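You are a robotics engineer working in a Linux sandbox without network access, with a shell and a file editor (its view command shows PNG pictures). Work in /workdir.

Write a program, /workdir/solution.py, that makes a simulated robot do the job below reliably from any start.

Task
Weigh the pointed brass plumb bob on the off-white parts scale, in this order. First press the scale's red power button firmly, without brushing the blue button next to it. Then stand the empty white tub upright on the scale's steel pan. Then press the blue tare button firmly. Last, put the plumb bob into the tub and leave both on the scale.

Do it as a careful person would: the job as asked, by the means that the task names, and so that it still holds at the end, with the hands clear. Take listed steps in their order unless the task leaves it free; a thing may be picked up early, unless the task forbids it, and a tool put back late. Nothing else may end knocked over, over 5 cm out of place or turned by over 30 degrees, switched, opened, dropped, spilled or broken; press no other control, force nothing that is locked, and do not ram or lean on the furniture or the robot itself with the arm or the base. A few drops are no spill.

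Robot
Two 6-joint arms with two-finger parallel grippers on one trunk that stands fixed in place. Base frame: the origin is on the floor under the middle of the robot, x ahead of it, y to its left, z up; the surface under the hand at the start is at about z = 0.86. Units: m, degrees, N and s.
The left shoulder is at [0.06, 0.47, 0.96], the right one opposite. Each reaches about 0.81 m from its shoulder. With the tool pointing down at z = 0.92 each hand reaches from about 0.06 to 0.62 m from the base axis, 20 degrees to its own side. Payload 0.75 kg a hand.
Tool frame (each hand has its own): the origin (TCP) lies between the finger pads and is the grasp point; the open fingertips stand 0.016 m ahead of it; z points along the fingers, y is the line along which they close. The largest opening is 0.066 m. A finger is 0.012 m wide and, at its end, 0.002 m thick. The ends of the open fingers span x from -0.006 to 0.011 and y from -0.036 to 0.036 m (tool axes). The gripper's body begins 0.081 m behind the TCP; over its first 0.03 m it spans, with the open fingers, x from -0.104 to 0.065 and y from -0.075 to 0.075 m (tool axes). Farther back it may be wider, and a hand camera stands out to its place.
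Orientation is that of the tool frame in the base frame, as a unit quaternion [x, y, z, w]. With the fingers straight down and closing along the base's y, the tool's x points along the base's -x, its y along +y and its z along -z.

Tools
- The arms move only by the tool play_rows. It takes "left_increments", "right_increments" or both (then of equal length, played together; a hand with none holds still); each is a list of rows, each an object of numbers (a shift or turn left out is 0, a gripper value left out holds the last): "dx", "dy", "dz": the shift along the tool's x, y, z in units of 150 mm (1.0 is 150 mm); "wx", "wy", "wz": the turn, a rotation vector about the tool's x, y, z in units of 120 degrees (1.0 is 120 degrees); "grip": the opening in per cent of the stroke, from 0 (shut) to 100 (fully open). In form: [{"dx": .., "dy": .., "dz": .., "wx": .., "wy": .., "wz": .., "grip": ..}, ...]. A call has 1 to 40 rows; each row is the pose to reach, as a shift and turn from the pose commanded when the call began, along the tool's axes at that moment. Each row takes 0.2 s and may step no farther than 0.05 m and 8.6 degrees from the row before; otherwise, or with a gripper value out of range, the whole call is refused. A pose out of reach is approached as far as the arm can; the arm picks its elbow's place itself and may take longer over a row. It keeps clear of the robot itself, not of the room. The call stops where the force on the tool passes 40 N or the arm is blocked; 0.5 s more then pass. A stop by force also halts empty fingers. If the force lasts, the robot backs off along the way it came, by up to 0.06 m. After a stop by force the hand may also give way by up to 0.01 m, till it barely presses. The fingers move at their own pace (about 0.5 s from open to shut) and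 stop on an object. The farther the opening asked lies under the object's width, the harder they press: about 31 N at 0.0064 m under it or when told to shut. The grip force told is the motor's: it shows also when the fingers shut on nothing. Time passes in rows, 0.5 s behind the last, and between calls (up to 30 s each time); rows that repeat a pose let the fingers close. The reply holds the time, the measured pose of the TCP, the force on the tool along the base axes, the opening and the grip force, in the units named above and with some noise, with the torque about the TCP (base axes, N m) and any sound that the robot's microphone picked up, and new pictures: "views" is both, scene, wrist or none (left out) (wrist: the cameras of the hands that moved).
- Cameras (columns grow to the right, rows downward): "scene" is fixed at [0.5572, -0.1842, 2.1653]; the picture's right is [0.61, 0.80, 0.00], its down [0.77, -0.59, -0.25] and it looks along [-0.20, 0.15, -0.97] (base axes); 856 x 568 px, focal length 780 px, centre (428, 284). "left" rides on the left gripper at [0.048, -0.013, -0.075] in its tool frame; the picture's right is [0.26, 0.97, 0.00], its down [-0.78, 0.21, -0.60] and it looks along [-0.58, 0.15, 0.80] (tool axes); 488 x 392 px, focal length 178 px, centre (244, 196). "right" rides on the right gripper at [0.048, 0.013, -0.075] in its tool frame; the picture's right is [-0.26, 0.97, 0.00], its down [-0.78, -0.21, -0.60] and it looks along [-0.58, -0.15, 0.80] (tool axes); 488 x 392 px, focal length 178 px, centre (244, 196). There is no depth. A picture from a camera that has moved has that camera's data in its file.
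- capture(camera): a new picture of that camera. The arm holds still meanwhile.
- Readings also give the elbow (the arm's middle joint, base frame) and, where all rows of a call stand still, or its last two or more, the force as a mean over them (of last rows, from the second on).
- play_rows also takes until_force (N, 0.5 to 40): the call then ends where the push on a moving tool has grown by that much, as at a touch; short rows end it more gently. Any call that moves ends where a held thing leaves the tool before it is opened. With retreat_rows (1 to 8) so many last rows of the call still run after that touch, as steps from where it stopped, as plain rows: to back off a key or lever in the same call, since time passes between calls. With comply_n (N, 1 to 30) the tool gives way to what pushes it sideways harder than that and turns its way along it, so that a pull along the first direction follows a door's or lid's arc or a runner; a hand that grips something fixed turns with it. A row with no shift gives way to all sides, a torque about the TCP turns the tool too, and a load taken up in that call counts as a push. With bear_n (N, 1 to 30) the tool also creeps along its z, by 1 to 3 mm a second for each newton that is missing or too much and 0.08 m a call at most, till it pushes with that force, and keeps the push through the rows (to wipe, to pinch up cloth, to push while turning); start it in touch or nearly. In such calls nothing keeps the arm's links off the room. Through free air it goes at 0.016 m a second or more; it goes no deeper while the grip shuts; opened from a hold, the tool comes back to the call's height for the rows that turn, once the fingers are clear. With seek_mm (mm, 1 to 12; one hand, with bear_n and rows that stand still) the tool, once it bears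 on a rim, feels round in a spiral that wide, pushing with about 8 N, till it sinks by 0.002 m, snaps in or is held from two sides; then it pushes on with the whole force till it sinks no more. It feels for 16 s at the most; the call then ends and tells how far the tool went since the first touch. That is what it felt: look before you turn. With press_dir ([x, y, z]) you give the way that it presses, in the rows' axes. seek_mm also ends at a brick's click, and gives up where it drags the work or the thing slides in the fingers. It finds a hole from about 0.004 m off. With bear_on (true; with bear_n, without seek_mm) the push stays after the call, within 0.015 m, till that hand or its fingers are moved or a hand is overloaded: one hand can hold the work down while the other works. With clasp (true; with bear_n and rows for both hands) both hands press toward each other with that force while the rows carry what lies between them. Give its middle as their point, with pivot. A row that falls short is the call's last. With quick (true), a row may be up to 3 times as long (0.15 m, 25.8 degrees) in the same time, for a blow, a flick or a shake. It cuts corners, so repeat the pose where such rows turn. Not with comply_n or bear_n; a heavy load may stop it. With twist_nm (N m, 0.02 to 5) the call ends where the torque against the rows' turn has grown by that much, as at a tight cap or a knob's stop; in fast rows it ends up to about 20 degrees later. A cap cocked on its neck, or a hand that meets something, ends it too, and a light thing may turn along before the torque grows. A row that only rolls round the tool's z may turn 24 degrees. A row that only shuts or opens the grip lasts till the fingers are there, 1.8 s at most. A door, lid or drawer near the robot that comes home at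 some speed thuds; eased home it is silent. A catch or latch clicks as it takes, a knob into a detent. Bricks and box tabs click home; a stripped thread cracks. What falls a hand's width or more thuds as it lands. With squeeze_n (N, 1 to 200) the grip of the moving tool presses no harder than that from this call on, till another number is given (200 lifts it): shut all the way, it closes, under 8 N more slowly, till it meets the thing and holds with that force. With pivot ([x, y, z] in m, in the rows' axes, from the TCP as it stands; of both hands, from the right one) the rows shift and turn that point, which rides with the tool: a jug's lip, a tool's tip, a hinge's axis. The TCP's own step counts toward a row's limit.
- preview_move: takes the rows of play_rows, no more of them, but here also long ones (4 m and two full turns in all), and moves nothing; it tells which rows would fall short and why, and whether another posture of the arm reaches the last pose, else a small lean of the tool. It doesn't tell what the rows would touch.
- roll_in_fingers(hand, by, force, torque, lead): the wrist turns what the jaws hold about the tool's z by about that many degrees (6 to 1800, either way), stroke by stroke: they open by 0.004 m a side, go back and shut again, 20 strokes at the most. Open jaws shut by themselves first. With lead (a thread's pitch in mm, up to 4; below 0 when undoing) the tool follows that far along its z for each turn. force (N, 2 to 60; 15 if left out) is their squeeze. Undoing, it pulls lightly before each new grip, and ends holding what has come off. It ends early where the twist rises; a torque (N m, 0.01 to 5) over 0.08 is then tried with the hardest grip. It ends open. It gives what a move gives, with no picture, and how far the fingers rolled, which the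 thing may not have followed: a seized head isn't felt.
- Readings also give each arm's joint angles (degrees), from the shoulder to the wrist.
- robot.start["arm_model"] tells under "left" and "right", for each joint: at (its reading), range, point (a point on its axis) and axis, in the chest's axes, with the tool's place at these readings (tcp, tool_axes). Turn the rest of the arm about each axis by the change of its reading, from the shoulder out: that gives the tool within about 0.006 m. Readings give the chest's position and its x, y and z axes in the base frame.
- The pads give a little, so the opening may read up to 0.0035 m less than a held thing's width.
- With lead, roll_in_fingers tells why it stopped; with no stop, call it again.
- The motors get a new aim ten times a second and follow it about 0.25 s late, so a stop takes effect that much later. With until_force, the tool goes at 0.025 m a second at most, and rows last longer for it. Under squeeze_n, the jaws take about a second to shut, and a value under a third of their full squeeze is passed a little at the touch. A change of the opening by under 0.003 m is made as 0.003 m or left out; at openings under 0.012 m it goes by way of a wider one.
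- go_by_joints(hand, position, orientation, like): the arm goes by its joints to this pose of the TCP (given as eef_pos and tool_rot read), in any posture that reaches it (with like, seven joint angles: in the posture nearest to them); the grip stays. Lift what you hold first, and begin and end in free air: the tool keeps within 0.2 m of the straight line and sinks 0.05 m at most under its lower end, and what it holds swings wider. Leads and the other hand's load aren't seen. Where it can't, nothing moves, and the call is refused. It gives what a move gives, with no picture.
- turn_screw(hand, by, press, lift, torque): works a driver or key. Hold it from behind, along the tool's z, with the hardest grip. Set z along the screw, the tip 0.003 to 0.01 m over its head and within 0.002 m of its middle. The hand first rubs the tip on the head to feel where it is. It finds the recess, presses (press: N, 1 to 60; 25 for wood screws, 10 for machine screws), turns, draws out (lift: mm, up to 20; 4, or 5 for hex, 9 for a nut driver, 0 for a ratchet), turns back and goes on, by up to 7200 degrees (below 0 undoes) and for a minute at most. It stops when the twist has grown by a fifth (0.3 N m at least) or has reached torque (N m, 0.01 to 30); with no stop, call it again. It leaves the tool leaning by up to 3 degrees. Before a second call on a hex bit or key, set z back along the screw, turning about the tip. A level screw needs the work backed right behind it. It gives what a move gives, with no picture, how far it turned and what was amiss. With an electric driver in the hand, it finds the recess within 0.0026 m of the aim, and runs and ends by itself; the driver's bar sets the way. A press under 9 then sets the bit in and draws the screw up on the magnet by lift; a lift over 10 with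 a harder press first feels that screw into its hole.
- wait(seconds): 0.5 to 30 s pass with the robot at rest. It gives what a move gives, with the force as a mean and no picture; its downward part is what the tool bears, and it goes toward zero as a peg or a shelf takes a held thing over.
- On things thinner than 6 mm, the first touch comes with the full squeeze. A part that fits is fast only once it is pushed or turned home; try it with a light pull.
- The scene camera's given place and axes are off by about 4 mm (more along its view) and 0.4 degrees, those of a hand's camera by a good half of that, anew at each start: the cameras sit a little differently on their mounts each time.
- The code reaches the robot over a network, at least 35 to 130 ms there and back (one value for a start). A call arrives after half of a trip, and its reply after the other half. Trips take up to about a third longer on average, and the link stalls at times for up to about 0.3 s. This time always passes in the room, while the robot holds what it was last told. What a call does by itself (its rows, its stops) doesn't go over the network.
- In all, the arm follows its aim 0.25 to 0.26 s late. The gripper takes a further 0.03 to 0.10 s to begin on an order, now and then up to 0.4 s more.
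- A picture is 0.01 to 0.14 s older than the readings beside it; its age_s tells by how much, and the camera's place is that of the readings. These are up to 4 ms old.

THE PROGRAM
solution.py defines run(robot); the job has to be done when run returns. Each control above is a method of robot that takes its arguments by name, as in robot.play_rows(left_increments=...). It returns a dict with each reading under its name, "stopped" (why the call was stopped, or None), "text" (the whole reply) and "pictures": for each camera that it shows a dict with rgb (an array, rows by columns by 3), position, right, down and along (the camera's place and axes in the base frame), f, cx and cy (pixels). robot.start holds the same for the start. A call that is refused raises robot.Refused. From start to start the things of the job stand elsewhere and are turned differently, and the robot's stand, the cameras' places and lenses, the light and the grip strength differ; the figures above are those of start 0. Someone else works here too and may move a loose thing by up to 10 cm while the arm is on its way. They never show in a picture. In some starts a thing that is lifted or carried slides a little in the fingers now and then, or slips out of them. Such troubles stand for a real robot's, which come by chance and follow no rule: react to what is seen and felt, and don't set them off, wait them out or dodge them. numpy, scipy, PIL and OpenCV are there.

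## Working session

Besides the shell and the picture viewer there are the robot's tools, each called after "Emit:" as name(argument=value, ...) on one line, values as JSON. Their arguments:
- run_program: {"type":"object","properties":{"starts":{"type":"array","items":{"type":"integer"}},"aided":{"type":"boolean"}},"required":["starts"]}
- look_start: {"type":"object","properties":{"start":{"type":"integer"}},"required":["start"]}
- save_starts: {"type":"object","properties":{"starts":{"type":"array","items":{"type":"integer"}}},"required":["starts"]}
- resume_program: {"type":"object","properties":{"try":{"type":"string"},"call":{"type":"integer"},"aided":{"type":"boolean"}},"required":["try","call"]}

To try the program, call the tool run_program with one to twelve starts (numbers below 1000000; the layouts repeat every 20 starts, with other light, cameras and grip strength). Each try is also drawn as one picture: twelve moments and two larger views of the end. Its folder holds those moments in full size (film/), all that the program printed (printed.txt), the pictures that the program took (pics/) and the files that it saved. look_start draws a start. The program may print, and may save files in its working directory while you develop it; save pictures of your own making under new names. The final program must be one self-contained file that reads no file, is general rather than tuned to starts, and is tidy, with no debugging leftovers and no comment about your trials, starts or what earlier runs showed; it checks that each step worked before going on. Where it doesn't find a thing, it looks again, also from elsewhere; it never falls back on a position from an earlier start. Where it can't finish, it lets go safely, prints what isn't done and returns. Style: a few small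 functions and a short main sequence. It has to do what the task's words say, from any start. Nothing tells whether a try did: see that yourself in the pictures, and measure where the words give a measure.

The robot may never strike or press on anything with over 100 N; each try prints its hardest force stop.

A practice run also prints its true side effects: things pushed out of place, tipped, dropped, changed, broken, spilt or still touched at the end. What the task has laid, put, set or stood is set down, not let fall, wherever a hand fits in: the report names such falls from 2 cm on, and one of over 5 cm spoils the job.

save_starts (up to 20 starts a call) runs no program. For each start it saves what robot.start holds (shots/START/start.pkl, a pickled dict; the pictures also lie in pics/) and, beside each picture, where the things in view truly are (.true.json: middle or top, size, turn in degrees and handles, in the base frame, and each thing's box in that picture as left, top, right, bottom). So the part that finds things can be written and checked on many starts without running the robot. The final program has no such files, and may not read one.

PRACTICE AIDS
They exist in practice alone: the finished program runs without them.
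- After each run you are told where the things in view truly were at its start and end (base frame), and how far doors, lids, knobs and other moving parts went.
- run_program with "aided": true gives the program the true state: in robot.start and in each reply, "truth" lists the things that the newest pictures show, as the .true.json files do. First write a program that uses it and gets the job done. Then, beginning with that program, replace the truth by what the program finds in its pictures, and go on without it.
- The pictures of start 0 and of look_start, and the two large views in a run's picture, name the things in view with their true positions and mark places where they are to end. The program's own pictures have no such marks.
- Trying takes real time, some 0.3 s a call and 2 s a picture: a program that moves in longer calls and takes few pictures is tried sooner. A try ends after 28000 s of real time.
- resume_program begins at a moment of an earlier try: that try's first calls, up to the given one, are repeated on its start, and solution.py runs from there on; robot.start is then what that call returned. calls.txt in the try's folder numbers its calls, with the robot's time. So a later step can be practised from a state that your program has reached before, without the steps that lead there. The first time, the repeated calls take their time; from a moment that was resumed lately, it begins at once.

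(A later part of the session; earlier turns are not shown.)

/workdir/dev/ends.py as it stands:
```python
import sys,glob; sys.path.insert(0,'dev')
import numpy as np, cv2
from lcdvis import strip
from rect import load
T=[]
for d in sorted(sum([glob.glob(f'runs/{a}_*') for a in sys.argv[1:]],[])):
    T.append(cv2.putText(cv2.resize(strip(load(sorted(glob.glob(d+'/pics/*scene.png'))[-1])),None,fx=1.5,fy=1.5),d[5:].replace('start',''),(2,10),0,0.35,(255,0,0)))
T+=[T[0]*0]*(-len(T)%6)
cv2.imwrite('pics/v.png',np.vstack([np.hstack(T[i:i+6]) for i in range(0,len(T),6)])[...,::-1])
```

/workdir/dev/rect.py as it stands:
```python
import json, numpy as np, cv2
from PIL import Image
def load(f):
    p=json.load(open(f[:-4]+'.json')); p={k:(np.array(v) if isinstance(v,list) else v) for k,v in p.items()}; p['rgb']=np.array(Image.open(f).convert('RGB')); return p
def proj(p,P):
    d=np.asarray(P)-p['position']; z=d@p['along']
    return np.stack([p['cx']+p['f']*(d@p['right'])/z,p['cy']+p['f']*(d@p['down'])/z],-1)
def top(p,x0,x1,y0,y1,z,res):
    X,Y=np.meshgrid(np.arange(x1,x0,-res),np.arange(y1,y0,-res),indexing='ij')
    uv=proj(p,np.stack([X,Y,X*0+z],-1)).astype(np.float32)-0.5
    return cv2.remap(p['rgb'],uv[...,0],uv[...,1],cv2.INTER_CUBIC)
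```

Emit:
run_program(starts=[510,511,512,513,514,515,516,517,518,519])

```text
start 510: the program ran to its end; ended at 172 s after 107 calls; force stops 0; side effects: none; picture: runs/034_start510/film.png
truly, at the start (base frame, m): scale power button middle [0.3, 0.015, 0.908], slid to -0.0 (shut 0.0, open 0.003); weighing tub middle [0.355, -0.206, 0.89], turned 165.0 degrees; scale top [0.435, 0.05, 0.924], turned -90.0 degrees; scale tare button middle [0.3, -0.028, 0.908], slid to -0.0 (shut 0.0, open 0.003); plumb bob middle [0.484, 0.339, 0.885], turned -119.0 degrees; scale pan middle [0.435, 0.05, 0.921], slid to -0.0 (shut -0.002, open 0.01); parts scale middle [0.4, 0.05, 0.882], turned -90.0 degrees; pine offcut middle [0.62, -0.17, 0.879], turned -88.0 degrees
truly, at the end (base frame, m): scale power button middle [0.3, 0.016, 0.908], slid to -0.0 (shut 0.0, open 0.003); weighing tub middle [0.428, 0.048, 0.953], turned -174.0 degrees; scale top [0.436, 0.051, 0.924], turned -90.0 degrees; scale tare button middle [0.3, -0.027, 0.908], slid to -0.0 (shut 0.0, open 0.003); plumb bob middle [0.432, 0.05, 0.952], turned 143.0 degrees; tags bin middle [0.61, -0.63, 0.88], turned 0.0 degrees
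truly, parts that move: scale power button slides from 0 (shut) to 3 (open) mm: -0 at the start, -0 to 3 on the way, -0 at the end; scale tare button slides from 0 (shut) to 3 (open) mm: -0 at the start, -0 to 3 on the way, -0 at the end; scale pan slides from -2 (shut) to 10 (open) mm: -0 at the start, -0 to 1.9 on the way, 0.4 at the end; green screw gun bit turns from 0 (shut) to 360 (open) degrees: 0 at the start, 0 to 0 on the way, 0 at the end; cordless drill bit turns from 0 (shut) to 360 (open) degrees: 0 at the start, 0 to 0 on the way, 0 at the end; green screw gun trigger slides from 0 (shut) to 9 (open) mm: -0 at the start, -0 to -0 on the way, -0 at the end; pack d release button turns from 0 (shut) to 12 (open) degrees: -0 at the start, -0 to -0 on the way, -0 at the end; right cleat screw slides from 0 (shut) to 20 (open) mm: 0 at the start, 0 to 0 on the way, 0 at the end
Looking again: the tub is not where it was seen
Done: the bob is in the tub on the tared scale.

start 511: the program ran to its end; ended at 148 s after 92 calls; force stops 0; side effects: none; picture: runs/034_start511/film.png
truly, at the start (base frame, m): scale power button middle [0.25, 0.015, 0.908], slid to -0.0 (shut 0.0, open 0.003); weighing tub middle [0.283, -0.289, 0.89], turned -164.0 degrees; scale top [0.385, 0.05, 0.924], turned -90.0 degrees; scale tare button middle [0.25, -0.028, 0.908], slid to -0.0 (shut 0.0, open 0.003); plumb bob middle [0.301, 0.257, 0.885], turned 148.0 degrees; scale pan middle [0.385, 0.05, 0.921], slid to -0.0 (shut -0.002, open 0.01); parts scale middle [0.35, 0.05, 0.882], turned -90.0 degrees; pine offcut middle [0.57, -0.17, 0.879], turned -88.0 degrees; subfloor sample middle [0.57, -0.28, 0.879], turned -90.0 degrees; filled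 panel middle [0.615, 0.06, 0.869], turned -90.0 degrees; brass bar pull middle [0.58, -0.412, 0.869], turned 0.0 degrees
truly, at the end (base frame, m): scale power button middle [0.25, 0.015, 0.908], slid to -0.0 (shut 0.0, open 0.003); weighing tub middle [0.383, 0.051, 0.953], turned 179.0 degrees; scale top [0.385, 0.05, 0.924], turned -90.0 degrees; scale tare button middle [0.25, -0.028, 0.908], slid to -0.0 (shut 0.0, open 0.003); plumb bob middle [0.384, 0.047, 0.952], turned 62.0 degrees; tags bin middle [0.56, -0.63, 0.88], turned 0.0 degrees; hanging cleat middle [0.55, 0.81, 0.88], turned -90.0 degrees; brass bar pull middle [0.58, -0.504, 0.869], turned -1.0 degrees; brass bar pull middle [0.58, -0.458, 0.869], turned 0.0 degrees; pulls bin middle [0.58, -0.46, 0.887], turned 0.0 degrees; marked drawer front middle [0.55, 0.43, 0.869], turned -88.0 degrees
truly, parts that move: scale power button slides from 0 (shut) to 3 (open) mm: -0 at the start, -0 to 3 on the way, -0 at the end; scale tare button slides from 0 (shut) to 3 (open) mm: -0 at the start, -0 to 3 on the way, -0 at the end; scale pan slides from -2 (shut) to 10 (open) mm: -0 at the start, -0 to 1 on the way, 0.4 at the end
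Done: the bob is in the tub on the tared scale.

start 512: the program ran to its end; ended at 148 s after 93 calls; force stops 0; side effects: none; picture: runs/034_start512/film.png
truly, at the start (base frame, m): scale power button middle [0.3, 0.065, 0.908], slid to -0.0 (shut 0.0, open 0.003); weighing tub middle [0.398, -0.209, 0.89], turned -6.0 degrees; scale top [0.435, 0.1, 0.924], turned -90.0 degrees; scale tare button middle [0.3, 0.022, 0.908], slid to -0.0 (shut 0.0, open 0.003); plumb bob middle [0.354, 0.456, 0.885], turned 41.0 degrees; scale pan middle [0.435, 0.1, 0.921], slid to -0.0 (shut -0.002, open 0.01); parts scale middle [0.4, 0.1, 0.882], turned -90.0 degrees; pine offcut middle [0.62, -0.12, 0.879], turned -88.0 degrees; subfloor sample middle [0.62, -0.23, 0.879], turned -90.0 degrees
truly, at the end (base frame, m): scale power button middle [0.3, 0.065, 0.908], slid to -0.0 (shut 0.0, open 0.003); weighing tub middle [0.429, 0.104, 0.953], turned 9.0 degrees; scale top [0.435, 0.1, 0.924], turned -90.0 degrees; scale tare button middle [0.3, 0.022, 0.908], slid to -0.0 (shut 0.0, open 0.003); plumb bob middle [0.432, 0.103, 0.952], turned -36.0 degrees; index card middle [0.58, -0.75, 0.861], turned -90.0 degrees; tags bin middle [0.61, -0.58, 0.88], turned 0.0 degrees
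truly, parts that move: scale power button slides from 0 (shut) to 3 (open) mm: -0 at the start, -0 to 3 on the way, -0 at the end; scale tare button slides from 0 (shut) to 3 (open) mm: -0 at the start, -0 to 3 on the way, -0 at the end; scale pan slides from -2 (shut) to 10 (open) mm: -0 at the start, -0 to 1.4 on the way, 0.4 at the end; right cleat screw slides from 0 (shut) to 20 (open) mm: 0 at the start, 0 to 0 on the way, 0 at the end
Done: the bob is in the tub on the tared scale.

start 513: the program ran to its end; ended at 150 s after 91 calls; force stops 0; side effects: none; picture: runs/034_start513/film.png
truly, at the start (base frame, m): scale power button middle [0.25, 0.015, 0.908], slid to -0.0 (shut 0.0, open 0.003); weighing tub middle [0.384, -0.256, 0.89], turned 133.0 degrees; scale top [0.385, 0.05, 0.924], turned -90.0 degrees; scale tare button middle [0.25, -0.028, 0.908], slid to -0.0 (shut 0.0, open 0.003); plumb bob middle [0.313, 0.35, 0.885], turned 98.0 degrees; scale pan middle [0.385, 0.05, 0.921], slid to -0.0 (shut -0.002, open 0.01); parts scale middle [0.35, 0.05, 0.882], turned -90.0 degrees; pine offcut middle [0.57, -0.17, 0.879], turned -88.0 degrees; subfloor sample middle [0.57, -0.28, 0.879], turned -90.0 degrees; filled panel middle [0.615, 0.06, 0.869], turned -90.0 degrees; brass bar pull middle [0.58, -0.412, 0.869], turned 0.0 degrees
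truly, at the end (base frame, m): scale power button middle [0.25, 0.015, 0.908], slid to -0.0 (shut 0.0, open 0.003); weighing tub middle [0.385, 0.053, 0.953], turned 86.0 degrees; scale top [0.385, 0.05, 0.924], turned -90.0 degrees; scale tare button middle [0.25, -0.028, 0.908], slid to -0.0 (shut 0.0, open 0.003); plumb bob middle [0.39, 0.046, 0.952], turned 7.0 degrees; right cleat screw middle [0.55, 0.71, 0.914], slid to 0.0 (shut 0.0, open 0.02); tags bin middle [0.56, -0.63, 0.88], turned 0.0 degrees; index card middle [0.53, -0.8, 0.861], turned -90.0 degrees; hanging cleat middle [0.55, 0.81, 0.88], turned -90.0 degrees; brass bar pull middle [0.58, -0.504, 0.869], turned -1.0 degrees; marked drawer front middle [0.55, 0.43, 0.869], turned -88.0 degrees; brass bar pull middle [0.58, -0.458, 0.869], turned 0.0 degrees; pulls bin middle [0.58, -0.46, 0.887], turned 0.0 degrees
truly, parts that move: scale power button slides from 0 (shut) to 3 (open) mm: -0 at the start, -0 to 3 on the way, -0 at the end; scale tare button slides from 0 (shut) to 3 (open) mm: -0 at the start, -0 to 3 on the way, -0 at the end; scale pan slides from -2 (shut) to 10 (open) mm: -0 at the start, -0 to 1.5 on the way, 0.4 at the end; right cleat screw slides from 0 (shut) to 20 (open) mm: 0 at the start, 0 to 0 on the way, 0 at the end
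Done: the bob is in the tub on the tared scale.

start 514: the program ran to its end; ended at 144 s after 91 calls; force stops 0; side effects: none; picture: runs/034_start514/film.png
truly, at the start (base frame, m): scale power button middle [0.25, -0.035, 0.908], slid to -0.0 (shut 0.0, open 0.003); weighing tub middle [0.321, -0.352, 0.89], turned 98.0 degrees; scale top [0.385, 0.0, 0.924], turned -90.0 degrees; scale tare button middle [0.25, -0.078, 0.908], slid to -0.0 (shut 0.0, open 0.003); plumb bob middle [0.374, 0.197, 0.885], turned -94.0 degrees; marked drawer front middle [0.55, 0.38, 0.869], turned -88.0 degrees; subfloor sample middle [0.57, -0.33, 0.879], turned -90.0 degrees; pine offcut middle [0.57, -0.22, 0.879], turned -88.0 degrees; scale pan middle [0.385, 0.0, 0.921], slid to -0.0 (shut -0.002, open 0.01); parts scale middle [0.35, 0.0, 0.882], turned -90.0 degrees; cordless drill bit middle [0.772, 0.52, 1.065], turned to 0.0 degrees (shut 0.0, open 360.0); scrap backer board middle [0.7, 0.47, 0.869], turned -89.0 degrees; brass bar pull middle [0.58, -0.462, 0.869], turned 0.0 degrees; hanging cleat middle [0.55, 0.76, 0.88], turned -90.0 degrees; pulls bin middle [0.58, -0.51, 0.887], turned 0.0 degrees; brass bar pull middle [0.58, -0.508, 0.869], turned 0.0 degrees
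truly, at the end (base frame, m): scale power button middle [0.25, -0.035, 0.908], slid to -0.0 (shut 0.0, open 0.003); weighing tub middle [0.386, 0.001, 0.953], turned 89.0 degrees; scale top [0.385, 0.0, 0.924], turned -90.0 degrees; scale tare button middle [0.25, -0.078, 0.908], slid to -0.0 (shut 0.0, open 0.003); plumb bob middle [0.386, -0.004, 0.952], turned -177.0 degrees; tags bin middle [0.56, -0.68, 0.88], turned 0.0 degrees; hanging cleat middle [0.55, 0.76, 0.88], turned -90.0 degrees; brass bar pull middle [0.58, -0.554, 0.869], turned -1.0 degrees; pulls bin middle [0.58, -0.51, 0.887], turned 0.0 degrees; brass bar pull middle [0.58, -0.508, 0.869], turned 0.0 degrees; brass bar pull middle [0.58, -0.462, 0.869], turned 0.0 degrees
truly, parts that move: scale power button slides from 0 (shut) to 3 (open) mm: -0 at the start, -0 to 3 on the way, -0 at the end; scale tare button slides from 0 (shut) to 3 (open) mm: -0 at the start, -0 to 3 on the way, -0 at the end; scale pan slides from -2 (shut) to 10 (open) mm: -0 at the start, -0 to 1.9 on the way, 0.4 at the end; cordless drill bit turns from 0 (shut) to 360 (open) degrees: 0 at the start, 0 to 0 on the way, 0 at the end
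Done: the bob is in the tub on the tared scale.

start 515: the program ran to its end; ended at 144 s after 92 calls; force stops 0; side effects: none; picture: runs/034_start515/film.png
truly, at the start (base frame, m): scale power button middle [0.3, -0.035, 0.908], slid to -0.0 (shut 0.0, open 0.003); weighing tub middle [0.353, -0.283, 0.89], turned -120.0 degrees; scale top [0.435, 0.0, 0.924], turned -90.0 degrees; scale tare button middle [0.3, -0.078, 0.908], slid to -0.0 (shut 0.0, open 0.003); plumb bob middle [0.442, 0.24, 0.885], turned 55.0 degrees; scale pan middle [0.435, 0.0, 0.921], slid to -0.0 (shut -0.002, open 0.01); parts scale middle [0.4, 0.0, 0.882], turned -90.0 degrees; pine offcut middle [0.62, -0.22, 0.879], turned -88.0 degrees; subfloor sample middle [0.62, -0.33, 0.879], turned -90.0 degrees
truly, at the end (base frame, m): scale power button middle [0.3, -0.035, 0.908], slid to -0.0 (shut 0.0, open 0.003); weighing tub middle [0.443, 0.002, 0.953], turned -171.0 degrees; scale top [0.435, 0.0, 0.924], turned -90.0 degrees; scale tare button middle [0.3, -0.078, 0.908], slid to -0.0 (shut 0.0, open 0.003); plumb bob middle [0.453, -0.002, 0.952], turned -30.0 degrees; right cleat screw middle [0.6, 0.66, 0.914], slid to 0.0 (shut 0.0, open 0.02); middle cleat screw middle [0.6, 0.76, 0.914], slid to 0.0 (shut 0.0, open 0.02); tags bin middle [0.61, -0.68, 0.88], turned 0.0 degrees; hanging cleat middle [0.6, 0.76, 0.88], turned -90.0 degrees; brass bar pull middle [0.63, -0.554, 0.869], turned -1.0 degrees
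truly, parts that move: scale power button slides from 0 (shut) to 3 (open) mm: -0 at the start, -0 to 3 on the way, -0 at the end; scale tare button slides from 0 (shut) to 3 (open) mm: -0 at the start, -0 to 3 on the way, -0 at the end; scale pan slides from -2 (shut) to 10 (open) mm: -0 at the start, -0 to 1.9 on the way, 0.4 at the end; right cleat screw slides from 0 (shut) to 20 (open) mm: 0 at the start, 0 to 0 on the way, 0 at the end; middle cleat screw slides from 0 (shut) to 20 (open) mm: 0 at the start, 0 to 0 on the way, 0 at the end; green screw gun bit turns from 0 (shut) to 360 (open) degrees: -0 at the start, -0 to -0 on the way, -0 at the end; pack d release button turns from 0 (shut) to 12 (open) degrees: -0 at the start, -0 to -0 on the way, -0 at the end
Done: the bob is in the tub on the tared scale.

start 516: the program ran to its end; ended at 155 s after 93 calls; force stops 0; side effects: none; picture: runs/034_start516/film.png
truly, at the start (base frame, m): scale power button middle [0.25, 0.115, 0.908], slid to -0.0 (shut 0.0, open 0.003); weighing tub middle [0.36, -0.143, 0.89], turned -16.0 degrees; scale top [0.385, 0.15, 0.924], turned -90.0 degrees; scale tare button middle [0.25, 0.072, 0.908], slid to -0.0 (shut 0.0, open 0.003); plumb bob middle [0.239, 0.314, 0.885], turned 93.0 degrees; scale pan middle [0.385, 0.15, 0.921], slid to -0.0 (shut -0.002, open 0.01); parts scale middle [0.35, 0.15, 0.882], turned -90.0 degrees; pine offcut middle [0.57, -0.07, 0.879], turned -88.0 degrees; subfloor sample middle [0.57, -0.18, 0.879], turned -90.0 degrees; filled panel middle [0.615, 0.16, 0.869], turned -90.0 degrees
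truly, at the end (base frame, m): scale power button middle [0.25, 0.115, 0.908], slid to -0.0 (shut 0.0, open 0.003); weighing tub middle [0.386, 0.149, 0.953], turned -72.0 degrees; scale top [0.385, 0.15, 0.924], turned -90.0 degrees; scale tare button middle [0.25, 0.072, 0.908], slid to -0.0 (shut 0.0, open 0.003); plumb bob middle [0.392, 0.151, 0.952], turned 32.0 degrees; index card middle [0.53, -0.7, 0.861], turned -90.0 degrees; marked drawer front middle [0.55, 0.53, 0.869], turned -88.0 degrees; tags bin middle [0.56, -0.53, 0.88], turned 0.0 degrees
truly, parts that move: scale power button slides from 0 (shut) to 3 (open) mm: -0 at the start, -0 to 3 on the way, -0 at the end; scale tare button slides from 0 (shut) to 3 (open) mm: -0 at the start, -0 to 3 on the way, -0 at the end; scale pan slides from -2 (shut) to 10 (open) mm: -0 at the start, -0 to 1.1 on the way, 0.4 at the end
Done: the bob is in the tub on the tared scale.

start 517: the program ran to its end; ended at 140 s after 90 calls; force stops 0; side effects: none; picture: runs/034_start517/film.png
truly, at the start (base frame, m): scale power button middle [0.25, 0.015, 0.908], slid to -0.0 (shut 0.0, open 0.003); weighing tub middle [0.36, -0.172, 0.89], turned -141.0 degrees; scale top [0.385, 0.05, 0.924], turned -90.0 degrees; scale tare button middle [0.25, -0.028, 0.908], slid to -0.0 (shut 0.0, open 0.003); plumb bob middle [0.304, 0.197, 0.885], turned -56.0 degrees; scale pan middle [0.385, 0.05, 0.921], slid to -0.0 (shut -0.002, open 0.01); parts scale middle [0.35, 0.05, 0.882], turned -90.0 degrees; pine offcut middle [0.57, -0.17, 0.879], turned -88.0 degrees; filled panel middle [0.615, 0.06, 0.869], turned -90.0 degrees; subfloor sample middle [0.57, -0.28, 0.879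], turned -90.0 degrees
truly, at the end (base frame, m): scale power button middle [0.25, 0.015, 0.908], slid to -0.0 (shut 0.0, open 0.003); weighing tub middle [0.381, 0.05, 0.953], turned -177.0 degrees; scale top [0.385, 0.05, 0.924], turned -90.0 degrees; scale tare button middle [0.25, -0.028, 0.908], slid to -0.0 (shut 0.0, open 0.003); plumb bob middle [0.387, 0.044, 0.952], turned -51.0 degrees; tags bin middle [0.56, -0.63, 0.88], turned 0.0 degrees; brass bar pull middle [0.58, -0.504, 0.869], turned -1.0 degrees; brass bar pull middle [0.58, -0.458, 0.869], turned 0.0 degrees; pulls bin middle [0.58, -0.46, 0.887], turned 0.0 degrees; marked drawer front middle [0.55, 0.43, 0.869], turned -88.0 degrees
truly, parts that move: scale power button slides from 0 (shut) to 3 (open) mm: -0 at the start, -0 to 3 on the way, -0 at the end; scale tare button slides from 0 (shut) to 3 (open) mm: -0 at the start, -0 to 3 on the way, -0 at the end; scale pan slides from -2 (shut) to 10 (open) mm: -0 at the start, -0 to 1.3 on the way, 0.4 at the end
Done: the bob is in the tub on the tared scale.

start 518: the program ran to its end; ended at 157 s after 96 calls; force stops 0; side effects: none; picture: runs/034_start518/film.png
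truly, at the start (base frame, m): scale power button middle [0.25, 0.015, 0.908], slid to -0.0 (shut 0.0, open 0.003); weighing tub middle [0.353, -0.256, 0.89], turned -23.0 degrees; scale top [0.385, 0.05, 0.924], turned -90.0 degrees; scale tare button middle [0.25, -0.028, 0.908], slid to -0.0 (shut 0.0, open 0.003); plumb bob middle [0.242, 0.297, 0.885], turned 126.0 degrees; scale pan middle [0.385, 0.05, 0.921], slid to -0.0 (shut -0.002, open 0.01); parts scale middle [0.35, 0.05, 0.882], turned -90.0 degrees; pine offcut middle [0.57, -0.17, 0.879], turned -88.0 degrees; subfloor sample middle [0.57, -0.28, 0.879], turned -90.0 degrees; filled panel middle [0.615, 0.06, 0.869], turned -90.0 degrees
truly, at the end (base frame, m): scale power button middle [0.25, 0.015, 0.908], slid to -0.0 (shut 0.0, open 0.003); weighing tub middle [0.372, 0.054, 0.953], turned -88.0 degrees; scale top [0.385, 0.05, 0.924], turned -90.0 degrees; scale tare button middle [0.25, -0.028, 0.908], slid to -0.0 (shut 0.0, open 0.003); plumb bob middle [0.375, 0.054, 0.952], turned 35.0 degrees; tags bin middle [0.56, -0.63, 0.88], turned 0.0 degrees; hanging cleat middle [0.55, 0.81, 0.88], turned -90.0 degrees; brass bar pull middle [0.58, -0.504, 0.869], turned -1.0 degrees; brass bar pull middle [0.58, -0.458, 0.869], turned 0.0 degrees; pulls bin middle [0.58, -0.46, 0.887], turned 0.0 degrees; marked drawer front middle [0.55, 0.43, 0.869], turned -88.0 degrees
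truly, parts that move: scale power button slides from 0 (shut) to 3 (open) mm: -0 at the start, -0 to 3 on the way, -0 at the end; scale tare button slides from 0 (shut) to 3 (open) mm: -0 at the start, -0 to 3 on the way, -0 at the end; scale pan slides from -2 (shut) to 10 (open) mm: -0 at the start, -0 to 1.4 on the way, 0.4 at the end
Done: the bob is in the tub on the tared scale.

start 519: the program ran to its end; ended at 161 s after 103 calls; force stops 0; side effects: none; picture: runs/034_start519/film.png
truly, at the start (base frame, m): scale power button middle [0.25, -0.035, 0.908], slid to -0.0 (shut 0.0, open 0.003); weighing tub middle [0.306, -0.293, 0.89], turned -125.0 degrees; scale top [0.385, 0.0, 0.924], turned -90.0 degrees; scale tare button middle [0.25, -0.078, 0.908], slid to -0.0 (shut 0.0, open 0.003); plumb bob middle [0.383, 0.24, 0.885], turned 78.0 degrees; scale pan middle [0.385, 0.0, 0.921], slid to -0.0 (shut -0.002, open 0.01); parts scale middle [0.35, 0.0, 0.882], turned -90.0 degrees; pine offcut middle [0.57, -0.22, 0.879], turned -88.0 degrees; subfloor sample middle [0.57, -0.33, 0.879], turned -90.0 degrees; filled panel middle [0.615, 0.01, 0.869], turned -90.0 degrees; brass bar pull middle [0.58, -0.462, 0.869], turned 0.0 degrees; pulls bin middle [0.58, -0.51, 0.887], turned 0.0 degrees; brass bar pull middle [0.58, -0.508, 0.869], turned 0.0 degrees; cabinet screw middle [0.695, -0.221, 0.864], turned -88.0 degrees
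truly, at the end (base frame, m): scale power button middle [0.25, -0.035, 0.908], slid to -0.0 (shut 0.0, open 0.003); weighing tub middle [0.387, 0.001, 0.953], turned 177.0 degrees; scale top [0.385, 0.0, 0.924], turned -90.0 degrees; scale tare button middle [0.25, -0.078, 0.908], slid to -0.0 (shut 0.0, open 0.003); plumb bob middle [0.388, 0.003, 0.952], turned -19.0 degrees; tags bin middle [0.56, -0.68, 0.88], turned 0.0 degrees; brass bar pull middle [0.58, -0.554, 0.869], turned -1.0 degrees; pulls bin middle [0.58, -0.51, 0.887], turned 0.0 degrees; brass bar pull middle [0.58, -0.508, 0.869], turned 0.0 degrees; brass bar pull middle [0.58, -0.462, 0.869], turned 0.0 degrees
truly, parts that move: scale power button slides from 0 (shut) to 3 (open) mm: -0 at the start, -0 to 3 on the way, -0 at the end; scale tare button slides from 0 (shut) to 3 (open) mm: -0 at the start, -0 to 3 on the way, -0 at the end; scale pan slides from -2 (shut) to 10 (open) mm: -0 at the start, -0 to 1.7 on the way, 0.4 at the end
Looking again: the tub is not where it was seen
Done: the bob is in the tub on the tared scale.
```

```bash
cd /workdir && md5sum solution.py dev/main.py && wc -l solution.py && python3 dev/ends.py 034 && ls runs/034
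```

```text
0976ec8ac8bbc9a302a0e2def603554b  solution.py
0976ec8ac8bbc9a302a0e2def603554b  dev/main.py
732 solution.pyls: cannot access 'runs/034': No such file or directory
```

```bash
cd /workdir && sed -n 1,420p solution.py
```

```text
"""Weigh the plumb bob: switch the scale on, stand the tub on its pan, tare, put the bob in.

The scene camera finds the things and reads the display; the hand cameras guide each approach.
Units are metres and degrees. A pose is [x, y, z, yaw, tilt about x, tilt about y].
"""
from collections import namedtuple
from functools import partial
from itertools import product

import cv2
import numpy as np
from scipy.optimize import least_squares
from scipy.spatial.transform import Rotation as Rot

UP = np.array([0.0, 0.0, 1.0])
CIRCLE = np.array([(np.cos(angle), np.sin(angle), 0) for angle in np.radians(range(0, 360, 15))])
TABLE = 0.86
PANEL_Z, BUTTON_Z, PAN_Z = TABLE + 0.045, TABLE + 0.049, TABLE + 0.064
LEVELS = (TABLE, PANEL_Z, PAN_Z)
BENCH = np.array([[0.15, -0.6], [0.7, 0.6]])
LOOKOUTS = np.array(list(product((0.32, 0.46), (-0.4, -0.2, 0.0, 0.2, 0.4), (PANEL_Z,))))
GLARE = np.log(245)

BUTTON_RADIUS, BUTTON_GAP = 0.0075, 0.043
DISPLAY_BODY_PAN = np.array([[-0.008, 0.079, -0.004], [0.1, 0.035, -0.004], [0.135, 0.035, 0.015]])  # from red button
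BODY_HALF, PAN_HALF = (0.14, 0.11), (0.095, 0.1)
TUB_HALF, TUB_CORNER, TUB_HEIGHT, TUB_FLOOR = 0.0582, 0.0135, 0.06, 0.003
BOB_RADIUS, BOB_BARREL, BOB_HEIGHT = 0.015, 0.018, 0.05
LYING_PITCHES = (90, 115)  # on its barrel, on its cone
POSTURES = [(0, 0), *product((0, 120, 240), LYING_PITCHES)]  # yaw, pitch
TUB_SLACK = np.array([0.012, 0.012, 0.006, 4, 3, 3])

STROKE, WRIST_BACK, WRIST_REACH, MOST_LEAN = 0.066, 0.2, 0.585, 58
TIP = np.array([0.003, 0.0, 0.016])
TRAVEL_Z = TABLE + 0.22
PUSH = 16  # upward force beyond what the joints' friction feigns
HAND_OUTLINE = np.array([(x, y * k, z) for k in (-1, -0.5, 0, 0.5, 1) for xs, y, z in (
    ((-0.006, 0.006), 0.027, 0.016), ((-0.012, 0.012), 0.038, -0.01), ((-0.029, 0.029), 0.051, -0.044),
    ((-0.029, 0.029), 0.077, -0.073), ((0.064,), 0.03, -0.072), ((-0.118, -0.065), 0.03, -0.095)) for x in xs])

STEPS = ("switch the scale on", "stand the tub on the pan", "tare the scale", "put the bob into the tub")
ROUNDS, MOST_KNOCKS = 16, 4

Box = namedtuple("Box", "top yaw half")
Scale = namedtuple("Scale", "red blue body pan digits")
Bob = namedtuple("Bob", "pose lying")
Grasp = namedtuple("Grasp", "point heading lean")
rng = np.random.default_rng(0)


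class Trouble(Exception):
    """A step went wrong; the hands withdraw and the bench is looked at afresh."""


# Geometry

def towards(heading):
    return np.array([np.cos(np.radians(heading)), np.sin(np.radians(heading)), 0.0])


def heading_of(vector):
    return np.degrees(np.arctan2(vector[1], vector[0]))


def nearest_turn(angle, wanted, period):
    return wanted + (angle - wanted + period / 2) % period - period / 2


def apart(a, b):
    return np.linalg.norm(a[..., :2] - b[..., :2], axis=-1)


def tilt_of(pose):
    return Rot.from_rotvec(pose[..., 4:] @ np.eye(3)[:2], degrees=True)


def tool_rot(heading, lean):
    """Fingers down, leaning towards the heading and closing across it."""
    return Rot.from_euler("ZY", [heading, 180 - lean], degrees=True)


def beside(box, points):
    """How far the points lie outside the box's footprint (negative inside)."""
    axes = np.array([towards(box.yaw), towards(box.yaw + 90)])
    return (abs((points - box.top) @ axes.T) - box.half).max(-1)


def tub_box(tub):
    return Box(tub[:3], tub[3], TUB_HALF)


def level_below(z):
    return min(LEVELS, key=lambda level: abs(z - level))


# Pictures

def project(pic, points):
    offsets = points - pic["position"]
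    depth = np.maximum(offsets @ pic["along"], 1e-3)
    return np.stack([pic["cx"] - 0.5 + pic["f"] * (offsets @ pic["right"]) / depth,
                     pic["cy"] - 0.5 + pic["f"] * (offsets @ pic["down"]) / depth], -1)


def on_level(pic, pixel, z):
    u, v = (pixel + 0.5 - [pic["cx"], pic["cy"]]) / pic["f"]
    ray = pic["along"] + u * pic["right"] + v * pic["down"]
    return pic["position"] + ray * (z - pic["position"][2]) / min(ray[2], -1e-3)


def pixels_across(pic, place, length):
    return pic["f"] * length / max((place - pic["position"]) @ pic["along"], 1e-3)


def lookup(image, pixels, border=cv2.BORDER_CONSTANT):
    pixels = pixels.astype(np.float32)
    return cv2.remap(image, pixels[..., 0], pixels[..., 1], cv2.INTER_LINEAR, borderMode=border)


def log_colours(pic):
    return cv2.split(np.log(cv2.GaussianBlur(pic["rgb"].astype(np.float32), (0, 0), 0.7) + 8))


def bright(pic):
    green = log_colours(pic)[1]
    return green > np.percentile(green, 90) - 1.15


def warmth(pic):
    """Red against blue, measured from the picture's own white."""
    r, _, b = log_colours(pic)
    return r - b - np.percentile((r - b)[bright(pic)], 15)


def paleness(pic):
    return (np.clip((0.28 - abs(warmth(pic))) / 0.1, 0, 1) * bright(pic)).astype(np.float32)


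def blobs(pic, mask, z, radius):
    """Patches of the mask that could be a thing of this radius on the bench, as (place, pixels)."""
    count, labels, stats, centres = cv2.connectedComponentsWithStats(mask.astype(np.uint8))
    for i in 1 + np.flatnonzero(stats[1:count, cv2.CC_STAT_AREA] > 12):
        place = on_level(pic, centres[i], z)
        fill = stats[i, cv2.CC_STAT_AREA] / (np.pi * pixels_across(pic, place, radius) ** 2)
        if 0.35 < fill < 3.5 and np.all((BENCH[0] < place[:2]) & (place[:2] < BENCH[1])):
            yield place, np.argwhere(labels == i)[:, ::-1]


# Finding the scale

def button_places(pic, colour):
    r, g, b = log_colours(pic)
    tint = (r - g - np.maximum(g - b, 0)) * (r > 4) if colour == "red" else -warmth(pic) * (b > 4)
    return [place for limit in (0.24, 0.14) for place, _ in blobs(pic, tint > limit, BUTTON_Z, BUTTON_RADIUS)]


def shown_digits(pic, middle, yaw):
    """Number of digits on the display, told by the centred text's width: 0 when off, None when unreadable."""
    across, along = np.mgrid[-7:8, -56:57][..., None] / 1000
    shade = lookup(log_colours(pic)[0], project(pic, middle + across * towards(yaw) + along * towards(yaw + 90)))
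    ground = cv2.morphologyEx(shade, cv2.MORPH_CLOSE, np.ones((1, 15)))
    ink = (ground - shade).mean(0)
    first, last = ink[:22].argmax(), 91 + ink[91:].argmax()
    if min(ink[first], ink[last]) < 0.08 or not 76 < last - first < 94 or np.ptp(ground[:, first:last]) > 0.7:
        return None
    text = ink[first + 7:last - 6]
    if text.max() < 0.1:
        return None if np.median(ground) > GLARE else 0
    width = 83 * abs(2 * np.flatnonzero(text > 0.3 * text.max()) + 1 - len(text)).max() / (last - first)
    return int(np.clip(round((width - 20) / 13.5), 1, 3))


def find_scale(pic):
    """The scale, placed by its two buttons on their pale panel."""
    for red, blue in product(button_places(pic, "red"), button_places(pic, "blue")):
        between = project(pic, np.array([[(red + blue) / 2]]))
        if abs(apart(red, blue) / BUTTON_GAP - 1) < 0.2 and lookup(paleness(pic), between) > 0.5:
            yaw = heading_of(red - blue) - 90
            display, body, pan = red + Rot.from_euler("Z", yaw, degrees=True).apply(DISPLAY_BODY_PAN)
            return Scale(red, blue, Box(body, yaw, BODY_HALF), Box(pan, yaw, PAN_HALF), shown_digits(pic, display, yaw))
    return None


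# Finding the tub

def rim_points(poses):
    straight = TUB_HALF - TUB_CORNER
    quarter = np.r_[TUB_HALF + 1j * straight * np.linspace(-1, 1, 10),
                    straight * (1 + 1j) + TUB_CORNER * np.exp(1j * np.radians([30, 60]))]
    ring = np.concatenate([quarter * 1j ** k for k in range(4)])
    turns = (tilt_of(poses) * Rot.from_rotvec(poses[:, 3:4] * UP, degrees=True)).as_matrix()
    return poses[:, None, :3] + np.c_[ring.real, ring.imag, 0 * ring.real] @ turns.transpose(0, 2, 1)


def from_afar(pic):
    return pic["position"][2] > TABLE + 0.6


def pale_lines(pic):
    """For eight directions, how much each pixel looks like a rim: a bright line, a wall's top or a pale edge."""
    blue, pale = log_colours(pic)[2], paleness(pic)
    grid = np.dstack(np.meshgrid(np.arange(blue.shape[1]), np.arange(blue.shape[0])))
    downward = (grid - [pic["cx"], pic["cy"]]) / pic["f"] * pic["along"][2] - [pic["right"][2], pic["down"][2]]

    def shifted(image, offset):
        return lookup(image, grid + offset, cv2.BORDER_REPLICATE)

    maps = []
    for angle in np.arange(8) * 22.5:
        along, across = towards(angle)[:2], towards(angle + 90)[:2]
        line = sum(shifted(blue, k * along) for k in (-3, -1.5, 0, 1.5, 3)) / 5
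        ridge = 0
        for width in (2,) if from_afar(pic) else (2, 4, 6):
            ridge = np.maximum(ridge, line - np.maximum(shifted(line, width * across), shifted(line, -width * across)))
        wall = np.sign(downward @ across)[..., None] * across
        step = np.maximum(line - shifted(line, 2 * wall), 0) * shifted(pale, 3 * wall)
        edge = np.maximum(line - shifted(line, -2 * wall), 0)
        maps.append(pale * np.max([ridge / (ridge + 0.025), 0.8 * step / (step + 0.04), 0.8 * edge / (edge + 0.08)], 0))
    return maps


def fit_rim(pic, poses):
    """Narrow a cloud of rim poses down, coarse to fine; returns the best and how well it matches."""
    lines, pale = pale_lines(pic), paleness(pic)
    _, g, b = log_colours(pic)
    unhidden = (bright(pic) & (g - b < 0.55)).astype(np.float32)
    rim_z = level_below(poses[:, 2].mean() - TUB_HEIGHT) + TUB_HEIGHT
    for coarse in np.repeat([8, 6, 4, 3, 2, 1.5, 1, 0.5], 2):
        blur = coarse * (0.35 if from_afar(pic) else 0.7)
        kernel = np.ones((2 * int(blur) + 1,) * 2)
        stack = np.vstack([cv2.GaussianBlur(cv2.dilate(line, kernel), (0, 0), blur) for line in lines])
        pixels = project(pic, rim_points(poses))
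        run_x, run_y = np.moveaxis(np.roll(pixels, -1, 1) - np.roll(pixels, 1, 1), -1, 0)
        way = np.round(np.arctan2(run_y, run_x) * 8 / np.pi) % 8
        seen = lookup(unhidden, pixels)
        hits = seen * lookup(stack, pixels + way[..., None] * [0, len(pale)]) + 0.25 * (1 - seen)
        inside = 0.25 * pixels.mean(1, keepdims=True) + 0.75 * pixels[:, ::3]
        match = hits.mean(1) - 0.5 * lookup(unhidden * (1 - pale), inside).mean(1)
        oddness = 0.0005 * (poses[:, 4:] ** 2).sum(1) + 500 * (poses[:, 2] - rim_z) ** 2
        order = np.argsort(oddness - match)[:150]
        best = poses[order]
        spread = TUB_SLACK * coarse * 0.03 * rng.uniform(0.2, 1.5, (2500, 1))
        poses = np.r_[best, rng.choice(best, 2500) + rng.normal(size=spread.shape) * spread]
    return best[0], match[order[0]]


def standing_out(pic, places):
    """For a tub at each of these places, how far its inside is pale throughout and the table around it is not."""
    pale = paleness(pic)
    *inner, outer = (lookup(pale, project(pic, places[:, None] + radius * CIRCLE))
                     for radius in (0.015, 0.03, 0.042, 0.11))
    return np.percentile(np.hstack(inner), 5, axis=1) - outer.mean(1)


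def pale_spots(pic, body):
    """Up to three places at rim height where the empty tub could stand on the table."""
    places = np.c_[rng.uniform(*BENCH, (30000, 2)), np.full(30000, TABLE + TUB_HEIGHT)]
    merit = standing_out(pic, places) * (beside(body, places) > 0.03)
    for _ in range(3):
        spot = places[merit.argmax()]
        if merit.max() > 0.25:
            yield spot
        merit[apart(places, spot) < 0.08] = 0


def find_tub(pic, scale, expected_level):
    """The tub standing on the pan or on the table; it must match better where it is not expected."""
    fits = [(None, 0)]
    for spot in [scale.pan.top + TUB_HEIGHT * UP, *pale_spots(pic, scale.body)]:
        if apart(spot, pic["position"]) > 1.3 * (pic["position"][2] - spot[2]):
            continue
        level = level_below(spot[2] - TUB_HEIGHT)
        reach = 0.035 if level == TABLE else 0.085
        tub, match = fit_rim(pic, np.r_[spot, 0, 0, 0] + rng.uniform(-1, 1, (12000, 6)) * [reach, reach, 0, 45, 0, 0])
        if level == TABLE:
            match += 0.3 * (standing_out(pic, tub[None, :3])[0] - 0.9)
        needed = 0.53 if level == expected_level and from_afar(pic) else 0.62
        fits.append((np.r_[on_level(pic, project(pic, tub[:3]), spot[2]), tub[3], 0, 0], match - needed))
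    return max(fits, key=lambda fit: fit[1])[0]


def refind_tub(pic, expected):
    tub, match = fit_rim(pic, expected + rng.normal(size=(8000, 6)) * TUB_SLACK)
    return tub if match > 0.34 and abs(tub[2] - expected[2]) < 0.025 and np.hypot(*tub[4:]) < 12 else None


# Finding the bob

def bob_points(pose, pitch):
    """Outline points of the bob, whose pose is that of the middle of its barrel."""
    ring = CIRCLE * BOB_RADIUS
    body = np.vstack([ring - UP * BOB_BARREL / 2, ring + UP * BOB_BARREL / 2, UP * (BOB_HEIGHT - BOB_BARREL / 2)])
    return pose[:3] + (tilt_of(pose) * Rot.from_euler("ZY", [pose[3], pitch], degrees=True)).apply(body)


def fit_bob(pic, brass, patch, foot, yaw, pitch):
    """Fit the bob's silhouette to a patch; returns a merit (edge contrast less misfit) and the bob."""
    guess = np.r_[foot - bob_points(np.zeros(6), pitch)[:, 2].min() * UP, yaw, 0, 0]
    ways = np.array([towards(angle)[:2] for angle in range(0, 360, 18)]).T
    extent = (patch @ ways).max(0) + 0.3
    tolerance = 0.5 + 0.02 * pixels_across(pic, foot, BOB_RADIUS)

    def misfit(pose):
        outline = (project(pic, bob_points(pose, pitch)) @ ways).max(0)
        return np.r_[(outline - extent) / tolerance, (pose - guess)[2:] / [0.003, 1000, 3, 3]]

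    fit = least_squares(misfit, guess, x_scale=[0.01, 0.01, 0.01, 30, 10, 10], loss="soft_l1", max_nfev=15)
    corners = project(pic, bob_points(fit.x, pitch))
    edge = corners[(corners @ ways).argmax(0)]
    inner, outer = lookup(brass, np.array([edge - 2 * ways.T, edge + 2 * ways.T]))
    contrast = min(np.percentile(inner - outer, 35), 0.5)
    return contrast - 0.02 * fit.cost - 0.03 * (pitch > 0), Bob(fit.x, pitch > 0)


def best_bob(pic, possible, postures):
    """The best fitting bob in these postures, among the places for which possible(place, level) holds."""
    r, g, b = log_colours(pic)
    brass = (g - b) * (r > g)
    fits = [(-0.12, None)]
    for limit, level in product((0.35, 0.45, 0.55, 0.65), LEVELS):
        mask = cv2.morphologyEx((brass > limit).astype(np.uint8), cv2.MORPH_OPEN, np.ones((3, 3)))
        for place, patch in blobs(pic, mask, level + 0.02, BOB_RADIUS):
            if possible(place, level):
                fits += [fit_bob(pic, brass, patch, np.r_[place[:2], level], *posture) for posture in postures]
    return max(fits, key=lambda fit: fit[0])[1]


def find_bob(pic, scale):
    def supported(place, level):
        off_body, off_pan = beside(scale.body, place), beside(scale.pan, place)
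        return {TABLE: off_body > (0.05 if scale.digits == 3 else -0.015),
                PANEL_Z: off_body < -0.015 and off_pan > 0 and scale.digits != 3,
                PAN_Z: off_pan < 0.015 and scale.digits != 1}[level]

    return best_bob(pic, supported, POSTURES)


def refind_bob(lying, pic, pose):
    postures = list(product([pose[3]], LYING_PITCHES if lying else [0]))
    seen = best_bob(pic, lambda place, level: apart(place, pose) < 0.06, postures)
    return seen and seen.pose


# Moving

class Arm:
    """One arm, steered by its fingertips."""

    def __init__(self, robot, side):
        self.robot, self.side = robot, side
        start = robot.start
        self.shoulder = start["chest position"] + np.array(start["arm_model"][side]["point"][1])
        self.outward = np.sign(self.shoulder[1])
        self.parked = False
        self.taken_from = None
        self.knocks = 0
        self.note(start)

    def note(self, reply):
        self.rot = Rot.from_quat(reply[self.side + "_tool_rot"])
        self.tip = reply[self.side + "_eef_pos"] + self.rot.apply(TIP)
        self.width = reply[self.side + "_width"]
        self.pushing = reply[self.side + "_force"][2] > PUSH

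    def play(self, rows, **options):
        self.parked = False
        reply = self.robot.play_rows(**{self.side + "_increments": rows}, **options)
        self.note(reply)
        if reply["stopped"]:
            self.knocks += "force" in reply["stopped"]
            raise Trouble(reply["stopped"])
        return reply

    def lean_for(self, point, heading, least=0):
        """The smallest lean with which the fingertips reach the point."""
        for lean in range(least, MOST_LEAN):
            wrist = point - tool_rot(heading, lean).apply(TIP + WRIST_BACK * UP)
            if np.linalg.norm(wrist - self.shoulder) < WRIST_REACH:
                return lean
        return MOST_LEAN

    def go(self, point, heading, lean, opening=None, step=0.03, within=np.inf):
        """Move straight to the point, correcting until the soft joints have settled within this distance."""
        rot = tool_rot(heading, self.lean_for(point, heading, lean))
        grip = {} if opening is None else {"grip": 100 * opening / STROKE}
        for _ in range(6):
            shift = self.rot.inv().apply(point - rot.apply(TIP) - self.tip) + TIP
            turn = (self.rot.inv() * rot).as_rotvec(degrees=True)
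            count = int(max(np.linalg.norm(shift) / step, np.linalg.norm(turn) / 7)) + 1
            rows = np.linspace(0, np.r_[shift / 0.15, turn / 120], count + 1)[1:].tolist()
            self.play([dict(zip(("dx", "dy", "dz", "wx", "wy", "wz"), row), **grip) for row in rows])
            if np.linalg.norm(point - self.tip) < within or self.pushing:
                break

    def settle(self, point, heading, lean, within=0.005):
        """Move slowly and exactly to the point."""
        self.go(point, heading, lean, step=0.015, within=within)
        if np.linalg.norm(point - self.tip) > within + 0.006:
            raise Trouble(f"the {self.side} hand does not get where it should")

    def rise(self, z):
        """Go straight up to this height, keeping the hand's heading and lean."""
        if self.tip[2] < z - 0.01:
            heading = heading_of(self.rot.apply([0, 1, 0])) - 90
            lean = round(np.degrees(np.arcsin(self.rot.apply(UP) @ towards(heading))))
            self.go(np.r_[self.tip[:2], z], heading, lean, step=0.02, within=0.015)

    def bear(self, force, rows=12):
        """Sink straight down until the hand presses with this force."""
        return self.play([{}] * rows, bear_n=force, press_dir=self.rot.inv().apply(-UP).tolist())

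    def touch_down(self):
        """Sink gently until the hand, or what it holds, rests on something."""
        for _ in range(4):
            before = self.tip[2]
            self.bear(2)
            if before - self.tip[2] < 0.002:
                break

    def look(self):
```

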